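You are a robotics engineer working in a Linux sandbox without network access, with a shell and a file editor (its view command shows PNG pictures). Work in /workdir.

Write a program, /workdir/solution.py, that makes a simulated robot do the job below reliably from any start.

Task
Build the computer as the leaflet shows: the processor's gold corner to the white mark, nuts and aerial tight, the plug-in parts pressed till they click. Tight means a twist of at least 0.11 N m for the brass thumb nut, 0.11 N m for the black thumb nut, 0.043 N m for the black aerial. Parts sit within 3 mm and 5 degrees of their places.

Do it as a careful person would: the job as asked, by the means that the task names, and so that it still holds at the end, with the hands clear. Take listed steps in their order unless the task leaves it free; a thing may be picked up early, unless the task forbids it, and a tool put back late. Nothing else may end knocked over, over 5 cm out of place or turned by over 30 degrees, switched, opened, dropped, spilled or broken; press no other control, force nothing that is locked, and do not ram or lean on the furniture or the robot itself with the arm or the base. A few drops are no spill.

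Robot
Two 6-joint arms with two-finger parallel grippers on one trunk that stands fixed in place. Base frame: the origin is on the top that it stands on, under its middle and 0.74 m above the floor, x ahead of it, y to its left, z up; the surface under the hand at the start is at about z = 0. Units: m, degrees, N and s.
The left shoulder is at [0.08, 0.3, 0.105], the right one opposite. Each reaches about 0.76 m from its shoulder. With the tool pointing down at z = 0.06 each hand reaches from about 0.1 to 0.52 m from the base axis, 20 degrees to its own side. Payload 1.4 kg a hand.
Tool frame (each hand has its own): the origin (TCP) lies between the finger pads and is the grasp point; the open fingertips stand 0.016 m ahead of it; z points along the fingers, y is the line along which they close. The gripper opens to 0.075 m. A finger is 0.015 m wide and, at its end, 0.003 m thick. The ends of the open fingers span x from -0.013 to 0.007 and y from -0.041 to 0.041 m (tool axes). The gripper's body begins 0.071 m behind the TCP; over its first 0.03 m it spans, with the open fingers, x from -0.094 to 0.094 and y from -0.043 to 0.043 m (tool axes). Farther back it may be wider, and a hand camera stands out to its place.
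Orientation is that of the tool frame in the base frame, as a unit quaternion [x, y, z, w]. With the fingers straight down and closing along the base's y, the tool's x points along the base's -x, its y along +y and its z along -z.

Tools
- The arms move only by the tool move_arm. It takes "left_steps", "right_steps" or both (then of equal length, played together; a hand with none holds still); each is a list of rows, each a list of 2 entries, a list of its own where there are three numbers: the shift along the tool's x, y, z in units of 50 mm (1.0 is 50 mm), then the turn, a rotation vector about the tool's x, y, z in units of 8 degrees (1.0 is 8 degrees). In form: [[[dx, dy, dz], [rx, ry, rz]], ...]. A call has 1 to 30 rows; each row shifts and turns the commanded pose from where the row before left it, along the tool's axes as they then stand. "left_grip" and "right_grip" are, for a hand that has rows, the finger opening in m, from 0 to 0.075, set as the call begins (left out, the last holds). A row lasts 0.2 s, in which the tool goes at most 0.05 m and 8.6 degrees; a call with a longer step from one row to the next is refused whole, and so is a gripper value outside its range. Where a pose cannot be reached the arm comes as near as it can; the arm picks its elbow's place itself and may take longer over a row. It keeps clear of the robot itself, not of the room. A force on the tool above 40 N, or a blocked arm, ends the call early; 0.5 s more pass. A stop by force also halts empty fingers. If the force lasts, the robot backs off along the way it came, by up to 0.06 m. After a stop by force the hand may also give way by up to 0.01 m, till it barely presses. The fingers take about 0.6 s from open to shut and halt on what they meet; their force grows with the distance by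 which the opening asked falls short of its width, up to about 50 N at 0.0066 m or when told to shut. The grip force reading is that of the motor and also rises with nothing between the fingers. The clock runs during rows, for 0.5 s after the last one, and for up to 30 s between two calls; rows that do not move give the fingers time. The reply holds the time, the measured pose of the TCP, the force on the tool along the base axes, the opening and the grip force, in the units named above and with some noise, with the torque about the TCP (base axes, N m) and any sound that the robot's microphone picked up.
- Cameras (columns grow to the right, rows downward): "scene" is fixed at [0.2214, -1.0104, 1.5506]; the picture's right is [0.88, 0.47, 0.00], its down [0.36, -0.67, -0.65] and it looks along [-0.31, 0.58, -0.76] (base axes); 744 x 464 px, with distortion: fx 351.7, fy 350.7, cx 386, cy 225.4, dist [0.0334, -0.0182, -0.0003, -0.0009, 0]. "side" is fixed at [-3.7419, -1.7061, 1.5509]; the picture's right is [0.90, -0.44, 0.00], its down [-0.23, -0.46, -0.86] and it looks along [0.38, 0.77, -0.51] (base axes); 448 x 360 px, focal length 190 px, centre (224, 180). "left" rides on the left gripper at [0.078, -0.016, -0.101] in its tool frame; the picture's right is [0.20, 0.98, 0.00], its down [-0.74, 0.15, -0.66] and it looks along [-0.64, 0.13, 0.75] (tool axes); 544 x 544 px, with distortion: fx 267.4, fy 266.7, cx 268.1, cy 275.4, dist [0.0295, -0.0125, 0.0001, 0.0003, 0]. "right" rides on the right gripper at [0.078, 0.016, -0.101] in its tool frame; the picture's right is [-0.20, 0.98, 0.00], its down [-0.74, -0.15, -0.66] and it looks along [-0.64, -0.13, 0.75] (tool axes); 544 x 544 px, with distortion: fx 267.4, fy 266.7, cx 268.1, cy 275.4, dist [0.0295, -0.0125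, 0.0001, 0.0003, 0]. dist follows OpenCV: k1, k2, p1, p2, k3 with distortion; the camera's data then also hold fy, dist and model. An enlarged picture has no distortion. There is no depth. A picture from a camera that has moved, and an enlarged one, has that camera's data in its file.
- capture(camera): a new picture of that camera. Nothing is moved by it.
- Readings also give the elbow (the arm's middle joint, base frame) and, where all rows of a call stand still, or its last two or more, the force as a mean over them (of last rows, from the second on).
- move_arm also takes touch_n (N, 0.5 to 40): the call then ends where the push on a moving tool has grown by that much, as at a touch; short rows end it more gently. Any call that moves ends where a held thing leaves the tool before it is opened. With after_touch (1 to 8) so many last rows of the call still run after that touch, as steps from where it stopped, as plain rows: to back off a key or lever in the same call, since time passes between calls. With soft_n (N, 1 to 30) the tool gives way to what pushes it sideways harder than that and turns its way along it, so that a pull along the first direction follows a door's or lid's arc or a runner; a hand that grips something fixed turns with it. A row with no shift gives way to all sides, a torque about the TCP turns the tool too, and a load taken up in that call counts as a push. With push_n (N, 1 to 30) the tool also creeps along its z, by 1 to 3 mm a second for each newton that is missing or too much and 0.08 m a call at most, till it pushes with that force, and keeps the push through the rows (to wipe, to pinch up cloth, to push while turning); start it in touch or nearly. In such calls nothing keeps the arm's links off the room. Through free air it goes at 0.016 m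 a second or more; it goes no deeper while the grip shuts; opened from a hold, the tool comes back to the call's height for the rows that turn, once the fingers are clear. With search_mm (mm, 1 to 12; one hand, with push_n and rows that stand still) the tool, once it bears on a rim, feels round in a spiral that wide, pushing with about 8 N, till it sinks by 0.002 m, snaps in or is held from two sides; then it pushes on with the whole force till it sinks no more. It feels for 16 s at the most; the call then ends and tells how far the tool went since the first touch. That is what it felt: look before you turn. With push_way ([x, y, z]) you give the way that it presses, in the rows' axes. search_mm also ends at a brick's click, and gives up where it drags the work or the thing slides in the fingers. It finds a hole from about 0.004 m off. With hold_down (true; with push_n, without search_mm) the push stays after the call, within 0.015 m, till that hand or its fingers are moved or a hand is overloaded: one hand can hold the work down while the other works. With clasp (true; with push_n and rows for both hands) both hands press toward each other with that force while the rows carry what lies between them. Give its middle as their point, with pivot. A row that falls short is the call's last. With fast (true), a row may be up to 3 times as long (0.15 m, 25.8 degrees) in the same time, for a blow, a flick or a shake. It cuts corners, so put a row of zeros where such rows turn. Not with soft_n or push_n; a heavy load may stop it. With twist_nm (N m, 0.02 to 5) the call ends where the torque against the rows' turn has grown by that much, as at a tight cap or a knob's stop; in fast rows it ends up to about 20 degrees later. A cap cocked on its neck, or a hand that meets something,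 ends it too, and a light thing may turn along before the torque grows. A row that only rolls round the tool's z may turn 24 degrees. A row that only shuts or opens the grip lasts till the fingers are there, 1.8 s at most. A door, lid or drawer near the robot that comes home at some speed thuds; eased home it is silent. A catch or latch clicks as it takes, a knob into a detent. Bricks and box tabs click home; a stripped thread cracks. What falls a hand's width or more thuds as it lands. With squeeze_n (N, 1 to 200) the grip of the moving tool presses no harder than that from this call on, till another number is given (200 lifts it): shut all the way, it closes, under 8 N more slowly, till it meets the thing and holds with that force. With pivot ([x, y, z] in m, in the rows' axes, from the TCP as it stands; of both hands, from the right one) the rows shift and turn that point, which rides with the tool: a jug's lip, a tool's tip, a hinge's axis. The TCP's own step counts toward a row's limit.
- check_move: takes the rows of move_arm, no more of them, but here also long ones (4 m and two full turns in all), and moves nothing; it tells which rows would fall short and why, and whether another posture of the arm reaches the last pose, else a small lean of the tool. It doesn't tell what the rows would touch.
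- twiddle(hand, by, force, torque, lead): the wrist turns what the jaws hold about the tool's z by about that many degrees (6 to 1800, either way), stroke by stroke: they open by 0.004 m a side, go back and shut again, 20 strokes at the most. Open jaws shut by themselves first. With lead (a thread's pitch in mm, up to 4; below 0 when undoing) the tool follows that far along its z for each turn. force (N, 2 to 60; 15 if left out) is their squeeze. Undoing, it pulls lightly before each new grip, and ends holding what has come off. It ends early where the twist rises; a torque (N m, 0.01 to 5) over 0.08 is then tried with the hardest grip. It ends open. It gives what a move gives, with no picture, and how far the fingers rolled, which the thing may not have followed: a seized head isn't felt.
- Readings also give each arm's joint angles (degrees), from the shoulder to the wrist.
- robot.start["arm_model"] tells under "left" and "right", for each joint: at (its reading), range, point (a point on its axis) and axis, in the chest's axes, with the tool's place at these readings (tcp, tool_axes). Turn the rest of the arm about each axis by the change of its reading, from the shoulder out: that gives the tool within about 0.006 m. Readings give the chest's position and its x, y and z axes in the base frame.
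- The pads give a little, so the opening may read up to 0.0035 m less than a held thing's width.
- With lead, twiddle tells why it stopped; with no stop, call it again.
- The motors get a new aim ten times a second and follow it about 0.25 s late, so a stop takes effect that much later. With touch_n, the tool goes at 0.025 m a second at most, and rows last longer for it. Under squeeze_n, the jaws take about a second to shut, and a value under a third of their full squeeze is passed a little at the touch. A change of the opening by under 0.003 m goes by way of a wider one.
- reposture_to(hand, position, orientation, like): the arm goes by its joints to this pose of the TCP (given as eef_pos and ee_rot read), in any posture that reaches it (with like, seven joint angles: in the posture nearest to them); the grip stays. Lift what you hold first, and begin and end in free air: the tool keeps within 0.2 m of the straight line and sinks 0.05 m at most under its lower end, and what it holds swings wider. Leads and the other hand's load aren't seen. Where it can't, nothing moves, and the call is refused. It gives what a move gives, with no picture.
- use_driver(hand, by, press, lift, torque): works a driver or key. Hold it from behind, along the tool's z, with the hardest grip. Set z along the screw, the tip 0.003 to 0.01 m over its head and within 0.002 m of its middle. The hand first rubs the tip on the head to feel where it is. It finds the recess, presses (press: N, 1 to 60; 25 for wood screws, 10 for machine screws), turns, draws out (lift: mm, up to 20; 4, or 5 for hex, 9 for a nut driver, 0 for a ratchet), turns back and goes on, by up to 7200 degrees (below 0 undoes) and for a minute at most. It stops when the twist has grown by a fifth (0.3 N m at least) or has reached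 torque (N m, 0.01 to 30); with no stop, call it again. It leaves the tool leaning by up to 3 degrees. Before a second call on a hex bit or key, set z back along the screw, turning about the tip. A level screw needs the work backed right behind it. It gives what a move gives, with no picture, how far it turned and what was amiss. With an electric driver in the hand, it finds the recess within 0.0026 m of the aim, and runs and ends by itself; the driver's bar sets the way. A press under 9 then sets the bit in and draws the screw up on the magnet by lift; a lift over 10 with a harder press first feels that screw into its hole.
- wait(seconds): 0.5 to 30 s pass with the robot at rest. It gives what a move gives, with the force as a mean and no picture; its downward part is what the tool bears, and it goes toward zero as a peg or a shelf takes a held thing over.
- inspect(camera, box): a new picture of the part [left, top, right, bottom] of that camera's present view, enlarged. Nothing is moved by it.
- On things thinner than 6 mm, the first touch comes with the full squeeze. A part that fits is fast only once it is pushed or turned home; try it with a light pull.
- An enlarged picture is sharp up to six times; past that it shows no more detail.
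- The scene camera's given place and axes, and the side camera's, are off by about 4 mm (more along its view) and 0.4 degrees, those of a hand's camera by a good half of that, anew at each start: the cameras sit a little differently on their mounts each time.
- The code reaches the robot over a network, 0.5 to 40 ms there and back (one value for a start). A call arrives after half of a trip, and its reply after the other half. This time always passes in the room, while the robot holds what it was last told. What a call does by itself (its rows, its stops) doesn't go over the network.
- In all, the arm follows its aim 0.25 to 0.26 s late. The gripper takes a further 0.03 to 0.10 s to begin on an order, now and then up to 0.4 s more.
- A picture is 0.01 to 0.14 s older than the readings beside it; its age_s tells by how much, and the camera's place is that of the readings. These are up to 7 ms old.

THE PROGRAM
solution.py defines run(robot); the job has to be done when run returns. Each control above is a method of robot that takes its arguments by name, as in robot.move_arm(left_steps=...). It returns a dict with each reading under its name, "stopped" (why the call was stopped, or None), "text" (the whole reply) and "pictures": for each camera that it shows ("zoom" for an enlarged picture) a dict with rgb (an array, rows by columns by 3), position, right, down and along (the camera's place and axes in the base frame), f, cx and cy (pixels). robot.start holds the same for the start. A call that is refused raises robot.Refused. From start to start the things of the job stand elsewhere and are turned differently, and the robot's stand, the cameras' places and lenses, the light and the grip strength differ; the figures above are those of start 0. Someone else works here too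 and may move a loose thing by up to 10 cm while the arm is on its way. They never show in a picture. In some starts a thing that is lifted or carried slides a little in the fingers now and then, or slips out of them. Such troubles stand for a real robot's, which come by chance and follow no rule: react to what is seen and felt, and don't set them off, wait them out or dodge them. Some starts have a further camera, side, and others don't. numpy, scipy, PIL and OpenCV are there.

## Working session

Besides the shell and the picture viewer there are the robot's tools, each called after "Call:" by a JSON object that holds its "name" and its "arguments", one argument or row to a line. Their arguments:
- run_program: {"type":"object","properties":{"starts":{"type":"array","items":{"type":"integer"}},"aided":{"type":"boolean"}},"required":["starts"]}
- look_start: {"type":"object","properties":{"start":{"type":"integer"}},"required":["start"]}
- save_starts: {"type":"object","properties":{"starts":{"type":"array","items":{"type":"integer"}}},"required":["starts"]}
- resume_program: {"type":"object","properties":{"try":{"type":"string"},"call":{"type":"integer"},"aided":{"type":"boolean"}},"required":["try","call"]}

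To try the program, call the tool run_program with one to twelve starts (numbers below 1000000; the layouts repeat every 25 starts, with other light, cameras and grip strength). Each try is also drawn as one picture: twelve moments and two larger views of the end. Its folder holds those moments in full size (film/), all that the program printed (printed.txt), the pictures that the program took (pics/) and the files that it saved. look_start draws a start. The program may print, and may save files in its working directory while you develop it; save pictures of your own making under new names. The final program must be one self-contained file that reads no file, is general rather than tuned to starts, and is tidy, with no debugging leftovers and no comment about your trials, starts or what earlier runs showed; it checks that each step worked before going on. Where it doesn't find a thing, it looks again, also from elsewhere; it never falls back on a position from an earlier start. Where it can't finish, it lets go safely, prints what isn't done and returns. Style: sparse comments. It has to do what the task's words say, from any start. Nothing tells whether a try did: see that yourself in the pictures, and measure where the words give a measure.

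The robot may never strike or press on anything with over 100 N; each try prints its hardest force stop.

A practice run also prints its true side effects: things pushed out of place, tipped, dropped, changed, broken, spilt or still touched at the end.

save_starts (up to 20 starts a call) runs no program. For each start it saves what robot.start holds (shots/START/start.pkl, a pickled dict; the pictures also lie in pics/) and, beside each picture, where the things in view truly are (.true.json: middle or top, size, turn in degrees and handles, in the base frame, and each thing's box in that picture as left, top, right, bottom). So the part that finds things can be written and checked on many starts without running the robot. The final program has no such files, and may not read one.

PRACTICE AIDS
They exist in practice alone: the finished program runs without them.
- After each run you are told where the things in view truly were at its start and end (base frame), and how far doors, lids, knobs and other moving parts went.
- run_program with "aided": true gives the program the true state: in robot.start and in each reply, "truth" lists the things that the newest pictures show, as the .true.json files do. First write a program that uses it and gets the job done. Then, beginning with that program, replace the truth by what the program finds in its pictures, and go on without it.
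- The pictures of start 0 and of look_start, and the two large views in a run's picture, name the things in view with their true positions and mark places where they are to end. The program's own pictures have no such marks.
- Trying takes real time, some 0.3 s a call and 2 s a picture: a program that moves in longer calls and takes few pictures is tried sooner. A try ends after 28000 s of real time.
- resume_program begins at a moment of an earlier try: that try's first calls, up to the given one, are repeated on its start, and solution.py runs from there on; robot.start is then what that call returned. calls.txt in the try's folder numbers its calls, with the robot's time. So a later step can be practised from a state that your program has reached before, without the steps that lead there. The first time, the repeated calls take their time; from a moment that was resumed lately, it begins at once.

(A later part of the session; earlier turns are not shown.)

```bash
cd /workdir; wc -l src/*.py; cat src/a_geo.py src/b_shape.py src/c_things.py
```

```text
    99 src/a_geo.py
   200 src/b_shape.py
   161 src/c_things.py
   228 src/d_vision.py
    94 src/d_vision2.py
   133 src/e_chain.py
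   275 src/f_arm.py
   192 src/g_scene.py
   210 src/g_scene2.py
   240 src/h_work.py
   145 src/i_screw.py
    86 src/j_job.py
  2063 total
"""Builds the spare PC of the leaflet with two arms, guided by the hand cameras."""
import contextlib
import dataclasses
import functools
import itertools

import cv2
import numpy as np
from scipy.spatial.transform import Rotation

MM = 0.001
DEG = np.pi / 180
UP = np.array([0.0, 0.0, 1.0])
DOWN = np.diag([-1.0, 1.0, -1.0])
PINCH = np.array([0.0, 0.0, 0.008])
FINGERTIP = np.array([[-0.006, 0.0, 0.0155], [0.007, 0.0, 0.0155]])
QUARTER_TURNS = Rotation.create_group("O").as_matrix()


# ---------------------------------------------------------------- poses

def rot(vector):
    return cv2.Rodrigues(np.asarray(vector, float))[0]


def rotvec(matrix):
    return Rotation.from_matrix(matrix[:3, :3]).as_rotvec()


def pose(position=(0, 0, 0), rotation=None):
    result = np.eye(4)
    result[:3, 3] = position
    if rotation is not None:
        result[:3, :3] = rotation
    return result


def at(x=0.0, y=0.0, z=0.0, yaw=0.0):
    """A pose from millimetres and degrees."""
    return pose(np.array([x, y, z]) * MM, rot(UP * yaw * DEG))


def raised(t, height):
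    return at(z=height) @ t


def hand_pose(x, y, z, yaw, lean=0.0):
    """The tool with the middle of its fingertips at x, y, z, leaning its camera's side down."""
    return at(x, y, z, yaw) @ pose(rotation=rot([0, -lean * DEG, 0]) @ DOWN) @ pose(-PINCH)


def inv(t):
    return pose(-t[:3, :3].T @ t[:3, 3], t[:3, :3].T)


def apply(t, points):
    return np.asarray(points) @ t[:3, :3].T + t[:3, 3]


def nudged(t, twist):
    """The pose t, shifted and turned in its own axes."""
    return t @ pose(twist[:3], rot(twist[3:]))


def twist_between(a, b):
    step = inv(a) @ b
    return np.r_[step[:3, 3], rotvec(step)]


def yaw_of(t):
    return np.arctan2(-t[0, 1], t[1, 1]) / DEG


def wrap(angle, period=360.0):
    return (angle + period / 2) % period - period / 2


def unit(v):
    return v / np.maximum(np.linalg.norm(v, axis=-1, keepdims=True), 1e-12)


def ring(radius, count):
    return [(radius * np.cos(angle), radius * np.sin(angle)) for angle in np.arange(count) * 2 * np.pi / count]


def evenly(items, count):
    return items[((np.arange(count) + 0.5) * len(items) / count).astype(int)]


def spread(x, y, z, roll, pitch, yaw):
    """The information matrix of a pose known to so many millimetres and degrees."""
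    return np.diag(np.r_[np.array([x, y, z]) * MM, np.array([roll, pitch, yaw]) * DEG] ** -2.0)


def about(centre, place, info):
    """An information matrix that is given in the pose centre's axes, for a thing at place."""
    turn, shift = (inv(centre) @ place)[:3, :3], (inv(centre) @ place)[:3, 3]
    carried = np.block([[turn, np.cross(shift, turn.T).T], [np.zeros((3, 3)), turn]])
    return carried.T @ info @ carried


# ---------------------------------------------------------------- shapes

class Shape:
    """Edges and solids of a rigid thing, given in millimetres in its own frame; it repeats every period degrees of yaw."""

    def __init__(self, spacing, period=360):
        self.spacing, self.period = spacing, period
        self.points = np.zeros((0, 3))
        self.tangents = np.zeros((0, 3))
        self.radii = np.zeros(0)
        self.boxes = []
        self.rods = []
        self.paint = []
        self.tints = self.body = None

    def add(self, points, tangents, radii=0.0):
        self.points = np.vstack([self.points, points * MM])
        self.tangents = np.vstack([self.tangents, np.broadcast_to(unit(tangents), points.shape)])
        self.radii = np.r_[self.radii, np.broadcast_to(radii, len(points)) * MM]
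        return self

    def fractions(self, length):
        count = max(2, int(length / self.spacing + 0.37))
        return (np.arange(count) + 0.5) / count

    def line(self, a, b):
        a, b = np.array(a, float), np.array(b, float)
        return self.add(a + np.outer(self.fractions(np.linalg.norm(b - a)), b - a), b - a)

    def loop(self, corners):
        for a, b in zip(corners, corners[1:] + corners[:1]):
            self.line(a, b)
        return self

    def rect(self, x, y, dx, dy, z):
        return self.loop([(x + i * dx / 2, y + j * dy / 2, z) for i, j in ((-1, -1), (1, -1), (1, 1), (-1, 1))])

    def circle(self, x, y, radius, z):
        angle = 2 * np.pi * self.fractions(max(2 * np.pi * radius, 12 * self.spacing))
        c, s = np.cos(angle), np.sin(angle)
        return self.add(np.c_[x + radius * c, y + radius * s, z + 0 * c], np.c_[-s, c, 0 * c])

    def solid(self, x, y, dx, dy, z0, z1):
        self.boxes.append(np.array([[x - dx / 2, y - dy / 2, z0], [x + dx / 2, y + dy / 2, z1]]) * MM)
        return self

    def cage(self, x, y, dx, dy, z0, z1):
        self.rect(x, y, dx, dy, z0).rect(x, y, dx, dy, z1)
        if z1 - z0 > 3:
            for cx in (x - dx / 2, x + dx / 2):
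                for cy in (y - dy / 2, y + dy / 2):
                    self.line((cx, cy, z0), (cx, cy, z1))
        return self

    def box(self, *extent):
        return self.cage(*extent).solid(*extent)

    def well(self, x, y, dx, dy, wall, z0, z1):
        """Four walls round an opening of dx by dy."""
        self.cage(x, y, dx + 2 * wall, dy + 2 * wall, z0, z1).rect(x, y, dx, dy, z1)
        for side in (-0.5, 0.5):
            self.solid(x + side * (dx + wall), y, wall, dy + 2 * wall, z0, z1)
            self.solid(x, y + side * (dy + wall), dx + 2 * wall, wall, z0, z1)
        return self

    def flanks(self, x, y, r0, r1, z0, z1):
        part = self.fractions(z1 - z0)
        for side in (-1, 1):
            self.add(np.c_[x + 0 * part, y + 0 * part, z0 + (z1 - z0) * part], UP, side * (r0 + (r1 - r0) * part))
        self.rods.append(np.array([x, y, min(r0, r1), z0, z1]) * MM)
        return self

    def rod(self, x, y, radius, z0, z1):
        return self.flanks(x, y, radius, radius, z0, z1).circle(x, y, radius, z0).circle(x, y, radius, z1)

    def painted(self, colour, x, y, dx, dy, z):
        """A level patch that is warm in colour (yellow to red), plain or dark."""
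        grid = np.mgrid[-0.5:0.5:5j, -0.5:0.5:5j].reshape(2, -1).T * (dx, dy) + (x, y)
        self.paint.append((colour, np.c_[grid, np.full(len(grid), z)] * MM))
        return self

    def tinted(self, *tints):
        """Gives what there is of the shape so far its ranges of hue, saturation and brightness."""
        self.tints, self.body = tints, self.centre + 0.7 * (evenly(self.points, 8) - self.centre)
        return self

    @property
    def centre(self):
        return (self.points.min(0) + self.points.max(0)) / 2

    @property
    def radius(self):
        return np.linalg.norm(self.points - self.centre, axis=1).max()

    def corners(self):
        boxes = self.boxes + [np.array([[x - radius, y - radius, z0], [x + radius, y + radius, z1]]) for x, y, radius, z0, z1 in self.rods]
        return np.array([corner for box in boxes for corner in itertools.product(*box.T)])

    def lowest(self, place):
        return apply(place, self.corners)[:, 2].min()

    def grounded(self, place):
        return raised(place, -self.lowest(place) / MM)

    def rested(self, place):
        """A measured place, set flat on the table if it nearly is; a round shape is rolled till its y is level."""
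        if self.period == ROUND:
            place = place @ at(yaw=np.arctan2(place[2, 1], place[2, 0]) / DEG)
        up = place[2, :3]
        flat = place @ pose(self.centre, rot(np.cross(up.round(), up))) @ pose(-self.centre)
        lies_flat = np.abs(up).max() > np.cos(2 * DEG + 2 * MM / self.radius) and self.lowest(flat) < 4 * MM
        return self.grounded(flat) if lies_flat else place

    def foot(self, place):
        """The middle of the side that is down at a place."""
        return np.clip(self.centre * UP - place[2, :3].round(), self.corners.min(0) * [1, 1, 0], self.corners.max(0))

    def lookalikes(self):
        """The turns about the centre that leave the shape's extent as it is."""
        size = np.ptp(self.points, axis=0)
        return [pose(self.centre, turn) @ pose(-self.centre) for turn in QUARTER_TURNS if np.allclose(np.abs(turn) @ size, size, rtol=0.1)]

    def coincides(self, a, b):
        """Whether the shape is much the same at the poses a and b."""
        step = twist_between(a @ pose(self.centre), b @ at(yaw=self.twin(inv(a) @ b)) @ pose(self.centre))
        return np.linalg.norm(step / np.repeat([self.radius, 1], 3)) < 0.25

    def twin(self, place):
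        """The yaw that brings the shape nearest to the axes of the place's frame and leaves it as it looks."""
        return wrap(yaw_of(place), self.period) - yaw_of(place)

    def edges(self, eye):
        """Edge points as seen from eye, where the flanks of round things are outlines."""
        flat = (eye - self.points) * [1, 1, 0]
        toward = unit(flat)
        sine = np.clip(self.radii / np.maximum(np.linalg.norm(flat, axis=1), 1e-9), -1, 1)[:, None]
        return self.points + self.radii[:, None] * (toward * sine + np.cross(UP, toward) * np.sqrt(1 - sine ** 2))

    def hides(self, eye, points, margin):
        """Which points lie behind the solids, these being grown by margin."""
        ray = points - eye
        ray[np.abs(ray) < 1e-9] = 1e-9
        hidden = np.zeros(len(points), bool)
        for low, high in self.boxes:
            a, b = (low - margin - eye) / ray, (high + margin - eye) / ray
            hidden |= np.minimum(a, b).max(1).clip(0) < np.minimum(np.maximum(a, b).min(1), 1)
        length = (ray[:, :2] ** 2).sum(1)
        for x, y, radius, z0, z1 in self.rods:
            start = eye[:2] - (x, y)
            middle = -(ray[:, :2] @ start) / length
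            half = np.sqrt(np.maximum(middle ** 2 - (start @ start - (radius + margin) ** 2) / length, 0))
            a, b = (z0 - margin - eye[2]) / ray[:, 2], (z1 + margin - eye[2]) / ray[:, 2]
            hidden |= np.maximum(middle - half, np.minimum(a, b)).clip(0) < np.minimum(middle + half, np.maximum(a, b)).clip(None, 1)
        return hidden

    def distance(self, points):
        """How far the nearest of the points is from the solids."""
        nearest = 1.0
        for low, high in self.boxes:
            nearest = min(nearest, gap(np.maximum(low - points, points - high)))
        for x, y, radius, z0, z1 in self.rods:
            aside = np.hypot(points[:, 0] - x, points[:, 1] - y) - radius
            nearest = min(nearest, gap(np.c_[aside, np.maximum(z0 - points[:, 2], points[:, 2] - z1)]))
        return nearest


def gap(outside):
    return float((np.linalg.norm(outside.clip(0), axis=1) + outside.max(1).clip(None, 0)).min())


class Thing:
    """A rigid thing that rests on its base: another thing, a hand, or with None the table."""

    def __init__(self, name, shape, height=0.0, weight=0.0, base=None, local=None):
        self.name, self.shape, self.height, self.weight = name, shape, height, weight
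        self.base, self.local = base, local

    @property
    def place(self):
        if self.base is None:
            return self.local
        return None if self.base.place is None else self.base.place @ self.local

    def put(self, place, base=None):
        self.base, self.local = base, place if base is None else inv(base.place) @ place


def clearance(points, things):
    """The gap in millimetres between the points and the things, up to 30."""
    nearest = 30 * MM
    for thing in things:
        local = apply(inv(thing.place), points)
        low, high = thing.shape.points.min(0), thing.shape.points.max(0)
        local = local[np.all((local > low - abs(nearest)) & (local < high + abs(nearest)), axis=1)]
        if len(local):
            nearest = min(nearest, thing.shape.distance(local))
    return nearest / MM


# ---------------------------------------------------------------- the things

def finger_shape(opening):
    """The outline of the fingers as their own camera sees it, in the tool frame."""
    shape = Shape(1.5)
    for side in (-1, 1):
        for chain in (((6.8, 2.67, 15.25), (7.33, 7.32, -13), (8.4, 19.44, -45)),
                      ((6.8, 0.25, 15.25), (-5.96, 0.25, 14.9), (-26.74, 0.25, -13), (-43.1, 1.73, -30))):
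            corners = [(x, side * (opening / MM / 2 + y), z) for x, y, z in chain]
            for a, b in zip(corners, corners[1:]):
                shape.line(a, b)
    return shape


def finger_blocks(opening):
    """Convex pieces of both fingers, each as its eight corners in the tool frame."""
    sections = ((15.5, -6, 7, 2.8), (-13, -27, 7.5, 7.5), (-40, -56, 9, 18), (-53, -94, 9.5, 23.5), (-70, -94, 10, 28))
    rings = [[np.array([(x, side * (opening / MM / 2 + y), z) for x in (back, front) for y in (0, thick)]) * MM
              for z, back, front, thick in sections] for side in (-1, 1)]
    return [np.vstack(pair) for ring in rings for pair in zip(ring, ring[1:])]


@functools.lru_cache
def hand_points(opening):
    """Points all over the hand and its camera, in the tool frame."""
    def fill(corners, counts):
        weights = [np.c_[1 - part, part] for part in map(lambda n: np.linspace(0, 1, n), counts)]
        return np.einsum("ai,bj,ck,ijkd->abcd", *weights, corners.reshape(2, 2, 2, 3)).reshape(-1, 3)

    points = [fill(block, (count, 7, 2)) for block, count in zip(finger_blocks(opening), (10, 8, 8, 4) * 2)]
    for xs, ys, zs in (((-94, 12), (-45, 45), (-71, -90)), ((-94, -15), (-30, 30), (-90, -140)),
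                       ((72, 102), (-30, 30), (-95, -127))):
        points.append(fill(np.array([(x, y, z) for x in xs for y in ys for z in zs]) * MM, (7, 9, 3)))
    return np.vstack(points)


ROUND = 15
BOARD_HOLES = ((-77, 77), (77, -77), (77, 77), (-60, -77))
RED, ORANGE, GOLD = ((-12, 0.55, 0), (13, 1, 9)), ((12, 0.6, 0), (29, 1, 9)), ((36, 0.5, 0), (75, 1, 9))
SLATE, TEAL = ((-30, 0, 0), (330, 0.3, 0.8)), ((170, 0.5, 0), (195, 1, 9))
GREEN, GREY, BLACK = ((95, 0.3, 0), (165, 1, 9)), ((-30, 0, 0), (330, 0.14, 9)), ((-30, 0, 0), (330, 0.45, 0.55))


def fixture_shape():
    """The robot's own pole and the feet of its arms."""
    shape = Shape(20).rod(0, 0, 52, 0, 500)
    for y in (-300, 300):
        shape.rod(60, y, 45, 0, 145).box(60, y, 72, 200, 0, 1)
    return shape


def rest_shape():
    """What the main board lies on, in the board's frame."""
    return Shape(3).box(0, 0, 140, 140, -23.6, -17.6).box(0, -45, 140, 10, -17.6, -2).box(0, 45, 140, 10, -17.6, -2)


def block_shape():
    """What the processor lies on, in the processor's frame."""
    return Shape(3).box(0, 0, 56, 56, -16, -2)


def frame_shape():
    shape = Shape(3).rect(0, 0, 199.5, 299.5, -0.4).solid(0, 0, 199, 299, -8, -0.6).painted("plain", 0, 50, 100, 100, 0)
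    for x in (-80, -42):
        shape.well(x, -98, 13.1, 73.5, 1.5, 0, 23.7)
    shape.well(42, -98, 98.2, 58.2, 1.9, 0, 11.5)
    shape.spacing = 1.5
    for (x, y), top in zip(BOARD_HOLES, (23, 23, 15, 15)):
        shape.flanks(x, y + 55, 4.2, 4.2, 0, 9.5).flanks(x, y + 55, 1.95, 1.95, 10, top)
    return shape


def board_shape():
    shape = Shape(2.5).rect(0, 0, 170, 170, 0).solid(0, 0, 170, 170, -1.6, 0).tinted(GREEN)
    for x, y in BOARD_HOLES:
        shape.circle(x, y, 2.65, 0)
    for x, y, dx, dy in ((-40, 71, 12, 12), (-18, 71, 14, 8), (-50, -12, 10, 10), (30, -12, 16, 8), (0, -73, 40, 8)):
        shape.rect(x, y, dx + 0.5, dy + 0.5, 0.6)
    shape.loop([(-34.1, 62.3, 0), (-19.7, 62.3, 0), (-34.1, 47.9, 0)])
    shape.box(0, 28, 43.7, 43.7, 0, 5.4).rect(0, 28, 32.3, 32.3, 5.5).painted("warm", 0, 28, 26, 26, 5.5)
    for x in (-43, 43):
        shape.rod(x, 28, 3.4, 0, 36.8).flanks(x, 28, 1.85, 1.85, 37, 52)
    for y in (-30, -55):
        shape.box(4, y, 139.7, 8.4, 0, 6)
    shape.box(-76, 8, 8.3, 46.8, 0, 9).box(72, 16, 23.4, 61.7, 0, 23.5).box(72, 30, 11.3, 18.7, 23.5, 32.8)
    for k in range(5):
        shape.circle(4 + 9 * k, 74.1, 2.75, 7.6)
    return shape.flanks(72, -2, 2.85, 2.85, 28, 34)


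def processor_shape():
    shape = Shape(1.2).rect(0, 0, 38, 38, 0.1).solid(0, 0, 38, 38, 0, 0.1).rect(0, 0, 35.7, 35.7, 3.3).solid(0, 0, 35.7, 35.7, 0, 3.3)
    shape.spacing = 0.6
    shape.tinted(GREY, GREEN).loop([(-2.9, 17.65, 3.8), (-17.65, 2.9, 3.8), (-17.65, 17.65, 3.8)])
    return shape.painted("warm", -13.5, 13.5, 5, 5, 4).painted("plain", 5, -5, 20, 20, 4)


def sink_shape():
    shape = Shape(1.5, 180).box(0, 0, 56, 56, 3.4, 32).solid(0, 0, 40, 40, 0, 3).tinted(GREY).painted("plain", 0, 0, 50, 50, 32)
    for x in (-1, 1):
        shape.rect(x * 40.45, 0, 24.9, 21.4, 32).solid(x * 40.45, 0, 24.9, 21.4, 28, 32).circle(x * 43, 0, 2.95, 32)
        for y in (-1, 1):
            shape.flanks(x * 23.5, y * 23.5, 1.65, 1.65, 33, 38)
    return shape


def fan_shape():
    shape = Shape(1.5, 90).box(0, 0, 55.9, 55.9, 0.4, 15).circle(0, 0, 26.1, 15).circle(0, 0, 10.4, 15)
    for x, y, z in itertools.product((-23.4, 23.4), (-23.4, 23.4), (0.4, 15)):
        shape.circle(x, y, 2.1, z)
    return shape.tinted(GREY).painted("plain", 0, 0, 50, 50, 15)


def supply_shape():
    shape = Shape(2).box(0, 0, 94.1, 54.1, 0, 43.8).tinted(BLACK).rect(-26.1, 0, 28.7, 41.8, 45).circle(19.2, 0, 20.6, 45)
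    return shape.painted("warm", -26, 0, 22, 34, 45).painted("plain", 20, 0, 40, 40, 45)


def nut_shape(tint):
    shape = Shape(0.8, ROUND).rod(0, 0, 10.6, 5.1, 15).tinted(tint).circle(0, 0, 2.25, 15).rod(0, 0, 6, 0, 5.1).circle(0, 0, 2.25, 0)
    return shape.painted("warm" if tint is GOLD else "dark", 0, 0, 12, 12, 15)


def stand_shape():
    shape = Shape(2.5).rect(0, 0, 169.7, 169.7, 7.3).solid(0, 0, 169.7, 169.7, 0, 7.3).painted("warm", -79, 0, 5, 156, 8)
    for y in (66, 30):
        shape.well(0, y, 134.5, 8.2, 3.75, 8, 26)
    for x in (24, 66):
        shape.well(x, -38, 11.6, 72, 3.7, 8, 24)
    return shape.well(-64, -12, 6.4, 13.8, 3.65, 8, 16).well(-16, -38, 2.8, 42, 3.7, 8, 18.5)


def memory_shape():
    shape = Shape(2.5, 180).box(0, 0, 126.9, 6.95, 7.5, 34).tinted(RED).box(0, 0, 133, 1.7, 0, 31)
    shape.spacing = 0.25
    for side, (x, z) in itertools.product((-1, 1), ((63.5, 31), (66.5, 31), (66.5, 0))):
        shape.line((side * x, -0.6, z), (side * x, 0.6, z))
    return shape


def disk_shape():
    shape = Shape(2).box(0, 0, 9.6, 70, 0, 100).tinted(GREY, SLATE, TEAL).line((-4.8, -27, 70.7), (-4.8, 27, 70.7))
    return shape.loop([(-4.8, -27, 40.9), (-4.8, 27, 40.9), (-4.8, 27, 90.8), (-4.8, -27, 90.8)])


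def card_shape():
    shape = Shape(2).box(0, -1.4, 1.6, 93.1, 11.3, 62).tinted(GREEN).box(0, 0, 1.6, 40, 0, 11.3)
    return shape.box(-4.8, -2.45, 8, 34.3, 28.1, 59.8).box(-7.25, 36, 12.9, 19.8, 23, 39.8).box(-7.25, 36, 12.9, 19.8, 41, 58.7)


def stick_shape():
    return Shape(1, 180).box(0, 0, 7.75, 17.55, 12.1, 51.5).tinted(ORANGE).box(0, 0, 4.5, 12, 0, 12.1)


def aerial_shape():
    shape = Shape(1.5, ROUND).rod(0, 0, 7.2, 0.6, 18.6)
    for k in range(4):
        shape.flanks(0, 0, 6.55 - 0.71 * k, 5.84 - 0.71 * k, 18 + 19.25 * k, 37.25 + 19.25 * k)
    return shape.circle(0, 0, 3, 99).tinted(BLACK)
```

```bash
cd /workdir; cat src/d_vision.py src/d_vision2.py src/e_chain.py
```

```text
# ---------------------------------------------------------------- vision

NOISE = 1.5
SCATTER = np.vstack([np.zeros(6), np.random.default_rng(0).normal(size=(199, 6))])


class View:
    """One picture, freed of distortion, with the camera's pose."""

    def __init__(self, picture, camera):
        self.camera, self.arm, self.joints = camera, None, None
        self.focal = np.array([picture["f"], picture.get("fy", picture["f"])], float)
        self.centre = np.array([picture["cx"], picture["cy"]], float)
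        self.rgb = np.ascontiguousarray(picture["rgb"])
        if "dist" in picture:
            matrix = np.array([[self.focal[0], 0, self.centre[0]], [0, self.focal[1], self.centre[1]], [0, 0, 1]])
            maps = cv2.initUndistortRectifyMap(matrix, np.asarray(picture["dist"], float), None, matrix,
                                               self.rgb.shape[1::-1], cv2.CV_32FC1)
            self.rgb = cv2.remap(self.rgb, *maps, cv2.INTER_CUBIC, borderMode=cv2.BORDER_REPLICATE)
        self.image = cv2.GaussianBlur(self.rgb.astype(np.float32), (0, 0), 0.7)
        self.clear = np.zeros(self.rgb.shape[:2], np.uint8)
        self.clear[4:-4, 4:-4] = 1

    def mask_hand(self, mount, opening):
        hand = np.zeros_like(self.clear)
        for block in finger_blocks(opening):
            cv2.fillConvexPoly(hand, cv2.convexHull(self.pixels(apply(inv(mount), block)).astype(np.int32)), 1)
        hand[max(0, int(self.centre[1] + 0.36 * self.focal[1])):] = 1
        size = 2 * int(3 + self.focal[0] / 200) + 1
        self.clear[cv2.dilate(hand, cv2.getStructuringElement(cv2.MORPH_ELLIPSE, (size, size))) > 0] = 0

    def pixels(self, local):
        return local[..., :2] / np.maximum(local[..., 2:], 0.005) * self.focal + self.centre

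    def project(self, points):
        return self.pixels(apply(inv(self.camera), points))

    def shows(self, pixels):
        x = np.clip(pixels[..., 0], 0, self.clear.shape[1] - 1).astype(int)
        y = np.clip(pixels[..., 1], 0, self.clear.shape[0] - 1).astype(int)
        return self.clear[y, x] > 0

    def outline(self, shape, place, others=()):
        """The shape's edge points that are in sight, with their tangents, in its own frame."""
        eye = (inv(place) @ self.camera)[:3, 3]
        points = shape.edges(eye)
        keep = np.flatnonzero(self.shows(self.project(apply(place, points))))
        keep = keep[~shape.hides(eye, points[keep], -0.04 * MM)]
        for other in others:
            into = inv(other.place) @ place
            keep = keep[~other.shape.hides(apply(into, eye), apply(into, points[keep]), 0.4 * MM)]
        return points[keep], shape.tangents[keep]

    def detail(self, shape, place, others):
        """How wholly and how steeply the view shows a thing, from 0 to 1."""
        eye = (inv(place) @ self.camera)[:3, 3]
        facing = np.sum(~shape.hides(eye, shape.edges(eye), -0.04 * MM))
        return (len(self.outline(shape, place, others)[0]) / max(facing, 1)) ** 2 * unit(eye)[2]

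    def normals(self, place, points, tangents):
        pixels = self.project(apply(place, points))
        along = unit(self.project(apply(place, points + tangents * 1e-4)) - pixels)
        return pixels, along[:, ::-1] * [-1, 1]

    def steps(self, pixels, normals, reach, count=6):
        """The strongest steps in colour along each normal: their offsets and weights."""
        offsets = np.arange(-reach - 2, reach + 3)
        grid = pixels[:, None] + offsets[:, None] * normals[:, None]
        along = (normals[:, ::-1] * [-1, 1])[:, None]
        profile = sum(cv2.remap(self.image, (grid + k * along).astype(np.float32), None, cv2.INTER_LINEAR,
                                borderMode=cv2.BORDER_REPLICATE) for k in (-3, -1.5, 0, 1.5, 3)) / 5
        slope = np.linalg.norm(profile[:, 2:] - profile[:, :-2], axis=2)
        before, here, after = slope[:, :-2], slope[:, 1:-1], slope[:, 2:]
        contrast = here / (6 + 0.05 * profile[:, 2:-2].mean(2))
        weight = np.where((here > before) & (here >= after), np.clip(contrast - 0.6, 0, None), 0)
        weight = weight / (weight + 1) * here / (cv2.dilate(here, np.ones((1, 7))) + 1e-6)
        where = offsets[2:-2] + 0.5 * (before - after) / np.minimum(before + after - 2 * here, -1e-6)
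        best = np.argsort(-weight, axis=1)[:, :count]
        weight = np.take_along_axis(weight, best, 1)
        return np.where(weight > 0, np.take_along_axis(where, best, 1), 0), weight

    def jacobian(self, place, points, normals):
        """How the edge points move along their normals as the thing is nudged."""
        into = inv(self.camera) @ place
        local = apply(into, points)
        flat = normals * self.focal / local[:, 2:]
        pull = np.c_[flat, -(flat * local[:, :2]).sum(1) / local[:, 2]] @ into[:3, :3]
        return np.c_[pull, np.cross(points, pull)]


class Fit:
    """A fitted pose with its information matrix; of count edge points, share were found, merit more than by chance."""

    def __init__(self, place, info=np.zeros((6, 6)), count=0, share=0.0, merit=0.0):
        self.place, self.info, self.count, self.share, self.merit, self.view = place, info, count, share, merit, None


def match(offsets, weights, moved, width):
    """Each edge point's likely offset among its candidates, and the trust in it."""
    likely = weights * np.exp(-0.5 * ((offsets - moved[..., None]) / width[:, None]).astype(np.float32).clip(-8, 8) ** 2)
    total = likely.sum(-1)
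    return (likely * offsets).sum(-1) / (total + 1e-12), total / (total + 0.15)


def anneal(edges, prior, back, twists, shrinks):
    """Draws each of the twists toward the edges under ever narrower gates; returns them, the best first."""
    offsets, weights, jacobian, span = edges
    for shrink in shrinks:
        aim, trust = match(offsets, weights, twists @ jacobian.T, np.maximum(span * shrink, 0.8))
        weighted = jacobian.T * trust[:, None] / NOISE ** 2
        twists = np.linalg.solve(weighted @ jacobian + prior, weighted @ aim[..., None] + (prior @ back)[:, None])[..., 0]
    cost = ((twists - back) @ prior * (twists - back)).sum(1)
    return twists[np.argsort(cost / 250 - trust.mean(1))]


def fit_edges(views, shape, place, prior, reach, others=(), anchor=None):
    """Moves a shape from place onto the edges in the views, looking up to reach (mm) aside."""
    anchor = place if anchor is None else anchor
    for scale in (1.0, 0.3, 0.0):
        parts = []
        for view in views:
            points, tangents = view.outline(shape, place, others)
            if len(points) > 3:
                pixels, normals = view.normals(place, points, tangents)
                depth = np.median(apply(inv(view.camera) @ place, points)[:, 2])
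                span = float(np.clip(scale * reach * MM * view.focal[0] / depth, 2.5, 60))
                parts.append((*view.steps(pixels, normals, int(span) + 2), view.jacobian(place, points, normals),
                              np.full(len(points), span)))
        if not parts:
            return Fit(place)
        edges = offsets, weights, jacobian, span = [np.concatenate(part) for part in zip(*parts)]
        back, twists = twist_between(place, anchor), np.zeros((1, 6))
        if scale:
            scaled = jacobian / span[:, None]
            twists = SCATTER[:int(200 * scale)] @ np.linalg.inv(np.linalg.cholesky(prior + 9 * scaled.T @ scaled / len(span)))
            some = [part[::1 + len(span) // 150] for part in edges]
            twists = anneal(some, prior, back, twists, (0.2, 0.15, 0.1))[:16]
        twist = anneal(edges, prior, back, twists, (0.1, 0.07, 0.05, 0.04, 0.03))[0]
        place = nudged(place, twist)
    trust = match(offsets, weights, jacobian @ twist + np.array([[0], [-3.2], [3.2]]), np.full(len(span), 0.8))[1]
    found = np.mean(trust > 0.4, axis=1)
    return Fit(place, (jacobian.T * trust[0]) @ jacobian / NOISE ** 2, len(span), found[0], found[0] - 0.4 * (found[1] + found[2]))


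def is_warm(colours):
    return colours[..., 0] > 1.3 * colours[..., 2] + 4


def colour_share(view, shape, place):
    """How much of the shape's worst patch has the colour that it should."""
    worst = 1.0
    for colour, points in shape.paint:
        pixels = view.project(apply(place, points))
        pixels = pixels[view.shows(pixels) & ~shape.hides((inv(place) @ view.camera)[:3, 3], points, -0.1 * MM)].astype(int)
        seen = view.image[pixels[:, 1], pixels[:, 0]]
        bright = is_warm(seen) | (seen[:, 0] > 160)
        if len(seen):
            worst = min(worst, {"warm": bright, "plain": ~is_warm(seen), "dark": ~bright}[colour].mean())
    return worst


def evidence(views, height, corner, cell, size):
    """Maps of a level plane: the strength of edges in eight directions, then the warm colour."""
    maps = np.zeros((9, *size), np.float32)
    for view in views:
        into, drop = inv(view.camera), view.camera[2, 3] - height
        plane = np.c_[into[:3, 1] * cell / 2, into[:3, 0] * cell / 2, apply(into, np.r_[corner - cell / 4, height])]
        warp = np.array([[view.focal[0], 0, view.centre[0]], [0, view.focal[1], view.centre[1]], [0, 0, 1]]) @ plane
        blurred = cv2.GaussianBlur(view.image, (0, 0), 0.2 * cell * view.focal[0] / max(drop, 0.05))
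        flat = cv2.warpPerspective(np.dstack([blurred, view.clear.astype(np.float32)]), warp, (2 * size[1], 2 * size[0]),
                                   flags=cv2.INTER_LINEAR | cv2.WARP_INVERSE_MAP)
        flat = cv2.resize(flat, size[::-1], interpolation=cv2.INTER_AREA)
        x, y = np.ogrid[:size[0], :size[1]]
        x, y = corner[0] + x * cell - view.camera[0, 3], corner[1] + y * cell - view.camera[1, 3]
        steep = (np.hypot(x, y) < 1.8 * drop) & (x * view.camera[0, 2] + y * view.camera[1, 2] > drop * view.camera[2, 2])
        usable = cv2.erode(((flat[..., 3] > 0.99) & steep).astype(np.uint8), None)
        dx, dy = (cv2.Sobel(flat[..., :3], -1, *order, scale=0.25) for order in ((0, 1), (1, 0)))
        xx, yy, xy = (dx * dx).sum(2), (dy * dy).sum(2), (dx * dy).sum(2)
        strength = usable * np.clip(np.sqrt(xx + yy) / (6 + 0.05 * flat[..., :3].mean(2)) - 0.5, 0, 1) / (xx + yy + 1e-6)
        for k in range(8):
            facing = (yy - xx) * np.cos(k * np.pi / 4) - 2 * xy * np.sin(k * np.pi / 4)
            maps[k] = np.maximum(maps[k], strength * (1.6 * facing - 0.5 * (xx + yy)))
        maps[8] = np.maximum(maps[8], usable * is_warm(flat))
    maps = np.array([cv2.dilate(layer, None) * 0.7 + layer * 0.3 for layer in maps.clip(0, 1)])
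    maps[:8] -= 0.7 * cv2.blur(maps[:8].mean(0), (15, 15))
    return maps


def candidates(views, shape, height, area, count, taken):
    """Upright poses in the area at which the shape agrees best with the views, and their grain in millimetres."""
    radius = np.linalg.norm(shape.points[:, :2], axis=1).max()
    cell = max(radius / 25, 1.2 * MM)
    keep = np.flatnonzero((np.abs(shape.tangents[:, 2]) < 0.1) & ~shape.hides(9 * UP, shape.points, -0.01 * MM))
    keep = keep[np.unique(np.round(shape.points[keep] / cell / 2.5), axis=0, return_index=True)[1]]
    warm = np.vstack([np.zeros((0, 3))] + [patch[::3] for colour, patch in shape.paint if colour == "warm"])
    points = np.vstack([shape.points[keep], warm])
    angles = np.arctan2(shape.tangents[keep, 1], shape.tangents[keep, 0]) / DEG
    levels = np.round(points[:, 2] / cell)
    common = sorted(set(levels), key=lambda level: -np.sum(levels == level))[:2]
    chosen = np.flatnonzero(np.isin(levels, common))
    chosen = evenly(chosen, min(len(chosen), 100))
    rim = int(radius / cell) + 2
    corner, inner = area[0] - rim * cell, np.ceil((area[1] - area[0]) / cell).astype(int)
    maps = {level: evidence(views, height + points[levels == level, 2].mean(), corner, cell, tuple(inner + 2 * rim))
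            for level in common}
    free = np.ones(inner, np.float32)
    for thing in taken:
        cells = (apply(thing.place, thing.shape.points)[:, :2] - area[0]) / cell
        cv2.fillConvexPoly(free, cv2.convexHull(cells[:, ::-1].astype(np.int32)), 0)
    peaks = []
    for yaw in range(0, 360 if radius > 15 * MM else 1, 5):
        cells = np.round(points @ rot(UP * yaw * DEG).T / cell).astype(int) + rim
        ways = np.r_[np.round((angles + yaw) / 22.5) % 8, np.full(len(warm), 8)].astype(int)
        score = np.zeros(inner, np.float32)
        for (i, j, _), way, level in zip(cells[chosen], ways[chosen], levels[chosen]):
            score += maps[level][way, i:i + inner[0], j:j + inner[1]]
        score *= free
        for _ in range(count):
            i, j = np.unravel_index(score.argmax(), score.shape)
            peaks.append((score[i, j], area[0] + np.array([i, j]) * cell, yaw))
            score[max(i - 5, 0):i + 6, max(j - 5, 0):j + 6] = 0
    best = []
    for _, spot, yaw in sorted(peaks, key=lambda peak: -peak[0]):
        if len(best) < count and all(np.linalg.norm(spot - other) > 4 * cell or abs(wrap(yaw - angle)) > 20 for other, angle in best):
            best.append((spot, yaw))
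    return [at(*spot / MM, height / MM, yaw) for spot, yaw in best], cell / MM


def clues(view, tints, known):
    """Each pixel's distance from edges in eight directions that no known thing accounts for, then from the tints."""
    dx, dy = (cv2.Sobel(view.image, -1, *order, scale=0.25) for order in ((1, 0), (0, 1)))
    xx, yy, xy = (dx * dx).sum(2), (dy * dy).sum(2), (dx * dy).sum(2)
    strength, angle = 100 * np.sqrt(xx + yy) / (6 + 0.05 * view.image.mean(2)), np.arctan2(2 * xy, xx - yy) / 2
    edges = view.clear & cv2.Canny(np.int16(strength * np.cos(angle)), np.int16(strength * np.sin(angle)), 80, 130, L2gradient=True)
    layers = [edges & (np.abs(wrap(angle / DEG - 22.5 * k, 180)) < 20) for k in range(8)]
    explained = np.zeros((8, *edges.shape), np.uint8)
    for thing in known:
        pixels, normals = view.normals(thing.place, *view.outline(thing.shape, thing.place))
        explained[np.int32(np.arctan2(*normals.T[::-1]) * 8 / np.pi + 8.5) % 8, *np.int32(pixels).T[::-1]] = 1
    layers = [layer > cv2.dilate(mask, np.ones((5, 5))) for layer, mask in zip(layers, explained)]
    colours = cv2.cvtColor(view.image / np.median(view.image.max(2)[view.clear > 0]), cv2.COLOR_RGB2HSV)
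    colours[..., 0] = (colours[..., 0] + 30) % 360 - 30
    layers.append(cv2.medianBlur(view.clear & np.max([cv2.inRange(colours, *tint) for tint in tints], 0), 5) > 0)
    return np.array([cv2.distanceTransform(np.uint8(~layer), cv2.DIST_L2, 3) for layer in layers])


class Hunt:
    """The search for a thing that may lie in any way, in several views at once."""

    def __init__(self, views, shape, known):
        self.views, self.shape, self.random = views, shape, np.random.default_rng(0)
        self.clues = [clues(view, shape.tints, known) for view in views]
        self.sides = unit(self.random.normal(size=(200, 3))).astype(np.float32)
        points, tangents, counts = [], [], []
        for eye in shape.centre + 0.25 * self.sides:
            edges = shape.edges(eye)
            hidden = shape.hides(eye, edges, -0.04 * MM)
            keep = evenly(np.flatnonzero(hidden == hidden.min()), 48)
            points.append(np.vstack([edges[keep], shape.body]) - shape.centre)
            tangents.append(np.vstack([shape.tangents[keep], 0 * shape.body]))
            counts.append(np.sum(~hidden))
        self.worth = np.minimum(3 * np.array(counts) / max(counts), 1)
        self.points, self.tangents = (np.float32(part).transpose(0, 2, 1) for part in (points, tangents))

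    def nearness(self, index, local, layers, tolerance):
        view, maps = self.views[index], self.clues[index]
        scale = np.float32(view.focal[0]) / np.maximum(local[:, 2], np.float32(0.02))
        x, y = (np.int32(local[:, k] * scale + np.float32(view.centre[k] + 0.5)).clip(0, len(view.clear) - 1) for k in (0, 1))
        return np.maximum(1 - maps[layers, y, x] / (scale * np.float32(tolerance) + 1), 0)

    def score(self, turns, centres, tolerance, stride=1):
        total = 0
        for index, view in enumerate(self.views):
            into, middle = np.float32(view.camera[:3, :3].T @ turns), np.float32(apply(inv(view.camera), centres))
            side = (np.einsum("pi,pij->pj", middle, into) @ self.sides.T).argmin(1)
            local, along = into @ self.points[..., ::stride][side] + middle[..., None], into @ self.tangents[..., ::stride][side]
            dx, dy = (along[:, k] * local[:, 2] - along[:, 2] * local[:, k] for k in (0, 1))
            layers = np.int32(np.arctan2(dx, -dy) * np.float32(8 / np.pi) + np.float32(8.5)) & 7
            layers[:, 48 // stride:] = 8
            near = self.nearness(index, local, layers, tolerance)
            total += self.worth[side] * near[:, :48 // stride].mean(1) * (1 + near[:, 48 // stride:].mean(1))
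        return total / len(self.views) / 2 * (centres[:, 0] < LEAFLET + 0.02)

    def guesses(self, point, count):
        """Random poses round a point, at places that have the right colour."""
        radius = self.shape.radius
        centres = self.random.uniform((-0.2, -0.2, 0), (0.2, 0.2, 1), (10 * count, 3))
        centres = np.c_[centres[:, :2] + point[:2], centres[:, 2] ** 2 * (0.07 + radius / 2)]
        colour = sum(self.nearness(index, apply(inv(view.camera), centres), 8, radius / 2) for index, view in enumerate(self.views))
        weights = colour ** 5 * (centres[:, 0] < LEAFLET + 0.02) + 1e-9
        centres = self.random.choice(centres, count, p=weights / weights.sum())
        turns = Rotation.random(count, self.random).as_matrix()
        lowest = (turns[:, 2] @ (evenly(self.shape.points, 40) - self.shape.centre).T).min(1) + centres[:, 2]
        return turns[lowest > -radius / 5], centres[lowest > -radius / 5]

    def poses(self, point, count):
        """The poses round a point that agree best with the views, climbing from many guesses."""
        radius, found = self.shape.radius, []
        for _ in range(30):
            turns, centres = self.guesses(point, 20000)
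            best = np.argsort(-self.score(turns, centres, radius / 5, 2))[:80]
            found.append((turns[best], centres[best]))
        turns, centres = map(np.concatenate, zip(*found))
        for share, kept in zip(np.geomspace(0.2, 0.03, 10), np.geomspace(1500, 100, 10).astype(int)):
            tolerance = share * radius + 0.7 * MM
            scores = self.score(turns, centres, tolerance)
            for _ in range(30):
                steps = self.random.normal(size=(len(turns), 6)) * self.random.random((len(turns), 6)) ** 2 * share
                tried = Rotation.from_rotvec(2 * steps[:, 3:]).as_matrix() @ turns, centres + steps[:, :3] * radius
                score = self.score(*tried, tolerance)
                better = score > scores
                turns[better], centres[better], scores[better] = tried[0][better], tried[1][better], score[better]
            best = np.argsort(-scores)[:kept]
            turns, centres = turns[best], centres[best]
        places = []
        for centre, turn in zip(centres, turns):
            place = pose(centre, turn) @ pose(-self.shape.centre)
            if len(places) < count and not any(self.shape.coincides(place, other) for other in places):
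                places.append(place)
        return places


# ---------------------------------------------------------------- kinematics

MOVING_JOINTS = [0, 1, 3, 4, 5, 6]
STIFFNESS = np.array([80.0, 80.0, 80.0, 10.0, 10.0, 10.0])
MOTOR = np.array([(x, y, z) for x, y in ring(36, 30) for z in range(0, 66, 8)]) * MM


class Chain:
    """One arm's joints, as the robot describes them."""

    def __init__(self, model, chest):
        self.home = np.array(model["at"])[MOVING_JOINTS] * DEG
        self.limits = np.array(model["range"])[MOVING_JOINTS] * DEG
        self.points = np.array(model["point"])[MOVING_JOINTS] + chest
        self.axes = unit(np.array(model["axis"])[MOVING_JOINTS])
        self.tool = pose(np.array(model["tcp"]) + chest, Rotation.from_matrix(np.array(model["tool_axes"]).T).as_matrix())

    def links(self, joints):
        """The tool's pose, and each joint's axis and point."""
        moved, axes, points = np.eye(4), [], []
        for axis, point, angle in zip(self.axes, self.points, joints - self.home):
            axes.append(moved[:3, :3] @ axis)
            points.append(apply(moved, point))
            turn = rot(axis * angle)
            moved = moved @ pose(point - turn @ point, turn)
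        return moved @ self.tool, np.array(axes), np.array(points)

    def forward(self, joints):
        return self.links(joints)[0]

    def motor(self, joints):
        """Points round the motor that stands out from the wrist."""
        _, axes, points = self.links(joints)
        return points[4] + MOTOR @ np.array([axes[3], np.cross(axes[3], axes[4]), -axes[4]])

    def jacobian(self, joints):
        tool, axes, points = self.links(joints)
        return np.vstack([np.cross(axes, tool[:3, 3] - points).T, axes.T])

    def inverse(self, target, seed=None):
        joints = self.home.copy() if seed is None else seed.copy()
        for _ in range(30):
            tool, axes, points = self.links(joints)
            error = np.r_[target[:3, 3] - tool[:3, 3], cv2.Rodrigues(target[:3, :3] @ tool[:3, :3].T)[0].ravel()]
            if np.abs(error).max() < 2e-5:
                return wrap(joints, 2 * np.pi)
            jacobian = np.vstack([np.cross(axes, tool[:3, 3] - points).T, axes.T])
            step = jacobian.T @ np.linalg.solve(jacobian @ jacobian.T + 1e-6 * np.eye(6), error)
            joints = joints + step * min(1, 0.3 / np.abs(step).max())
        return None

    def margin(self, joints):
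        """Degrees to the nearest joint limit or to a stretched elbow."""
        return min((joints - self.limits[:, 0]).min(), (self.limits[:, 1] - joints).min(), (joints[2] - 26 * DEG) / 2) / DEG


class Calibration:
    """Learns from sights of still things how the true tool pose differs from the motors' readings."""

    DOUBT = np.r_[np.array([0.5, 0.5, 0.5, 1.8, 1.8, 1.8, 0.3, 0.3, 0.1, 0.2, 0.2]) * DEG, np.full(3, 1.5 * MM)]
    SAG = np.r_[np.array([0, 0.4, 0.3, -0.6, 0, 0, 0, -1.0, 0, 0, 0]) * DEG, np.zeros(3)]
    PLAY = np.linalg.inv(spread(0.5, 0.5, 0.5, 0.17, 0.17, 0.17))

    def __init__(self, chain):
        self.chain = chain
        self.errors = self.SAG.copy()
        self.origin = np.eye(4)
        self.base = self.base_for(self.errors)
        self.marks = {}
        self.sights = []

    def base_for(self, errors):
        tilt = rot(errors[6:9])
        at_home = self.chain.forward(self.chain.home + errors[:6])[:3, 3]
        return self.origin @ pose(self.chain.tool[:3, 3] - tilt @ at_home + errors[11:], tilt)

    def flange(self):
        return pose(rotation=rot([*self.errors[9:11], 0]))

    def tool(self, joints):
        return self.base @ self.chain.forward(joints + self.errors[:6]) @ self.flange()

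    def joints(self, tool, seed=None):
        found = self.chain.inverse(inv(self.base) @ tool @ inv(self.flange()), seed)
        return None if found is None else found - self.errors[:6]

    def add(self, name, place, prior, joints, seen, info):
        """Takes in that the thing near place was seen at this pose in the tool frame."""
        self.marks.setdefault(name, [place, place, prior])
        self.sights.append((name, joints, seen, np.linalg.inv(info + spread(20, 20, 20, 5, 5, 5))))
        for _ in range(2):
            self.improve()

    def agree(self, name, place):
        """Takes over the other arm's idea of where a thing stands."""
        self.origin = place @ inv(self.marks[name][0]) @ self.origin
        self.marks[name][:2] = place, place
        self.base = self.base_for(self.errors)

    def improve(self):
        count, names = len(self.errors), list(self.marks)
        normal, pull = np.zeros((count + 6 * len(names),) * 2), np.zeros(count + 6 * len(names))
        normal[:count, :count] = np.diag(self.DOUBT ** -2)
        pull[:count] = (self.SAG - self.errors) / self.DOUBT ** 2
        spans = {name: slice(count + 6 * k, count + 6 * k + 6) for k, name in enumerate(names)}
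        for name, (place, anchor, prior) in self.marks.items():
            normal[spans[name], spans[name]] = prior
            pull[spans[name]] = prior @ twist_between(place, anchor)
        at_home = self.chain.jacobian(self.chain.home)[:3]
        for name, joints, seen, doubt in self.sights:
            place, tool = self.marks[name][0], self.tool(joints)
            measured = place @ inv(seen)
            miss = np.r_[measured[:3, 3] - tool[:3, 3], rotvec(measured[:3, :3] @ tool[:3, :3].T)]
            carried = np.block([[place[:3, :3], np.cross(place[:3, :3].T, tool[:3, 3] - place[:3, 3]).T],
                                [np.zeros((3, 3)), place[:3, :3]]])
            slope = np.zeros((6, len(pull)))
            slope[:, :6] = self.chain.jacobian(joints)
            slope[:3, :6] -= at_home
            slope[:, 6:9] = np.vstack([np.cross(np.eye(3), tool[:3, 3] - self.chain.tool[:3, 3]).T, np.eye(3)])
            slope[3:, 9:11] = tool[:3, :2]
            slope[:3, 11:count] = np.eye(3)
            slope[:, spans[name]] = -carried
            weight = np.linalg.inv(carried @ doubt @ carried.T + self.PLAY)
            weight /= 1 + miss @ weight @ miss / 100
            normal += slope.T @ weight @ slope
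            pull += slope.T @ weight @ miss
        step = np.linalg.solve(normal, pull)
        self.errors = self.errors + step[:count]
        self.base = self.base_for(self.errors)
        for name, mark in self.marks.items():
            mark[0] = nudged(mark[0], step[spans[name]])
```

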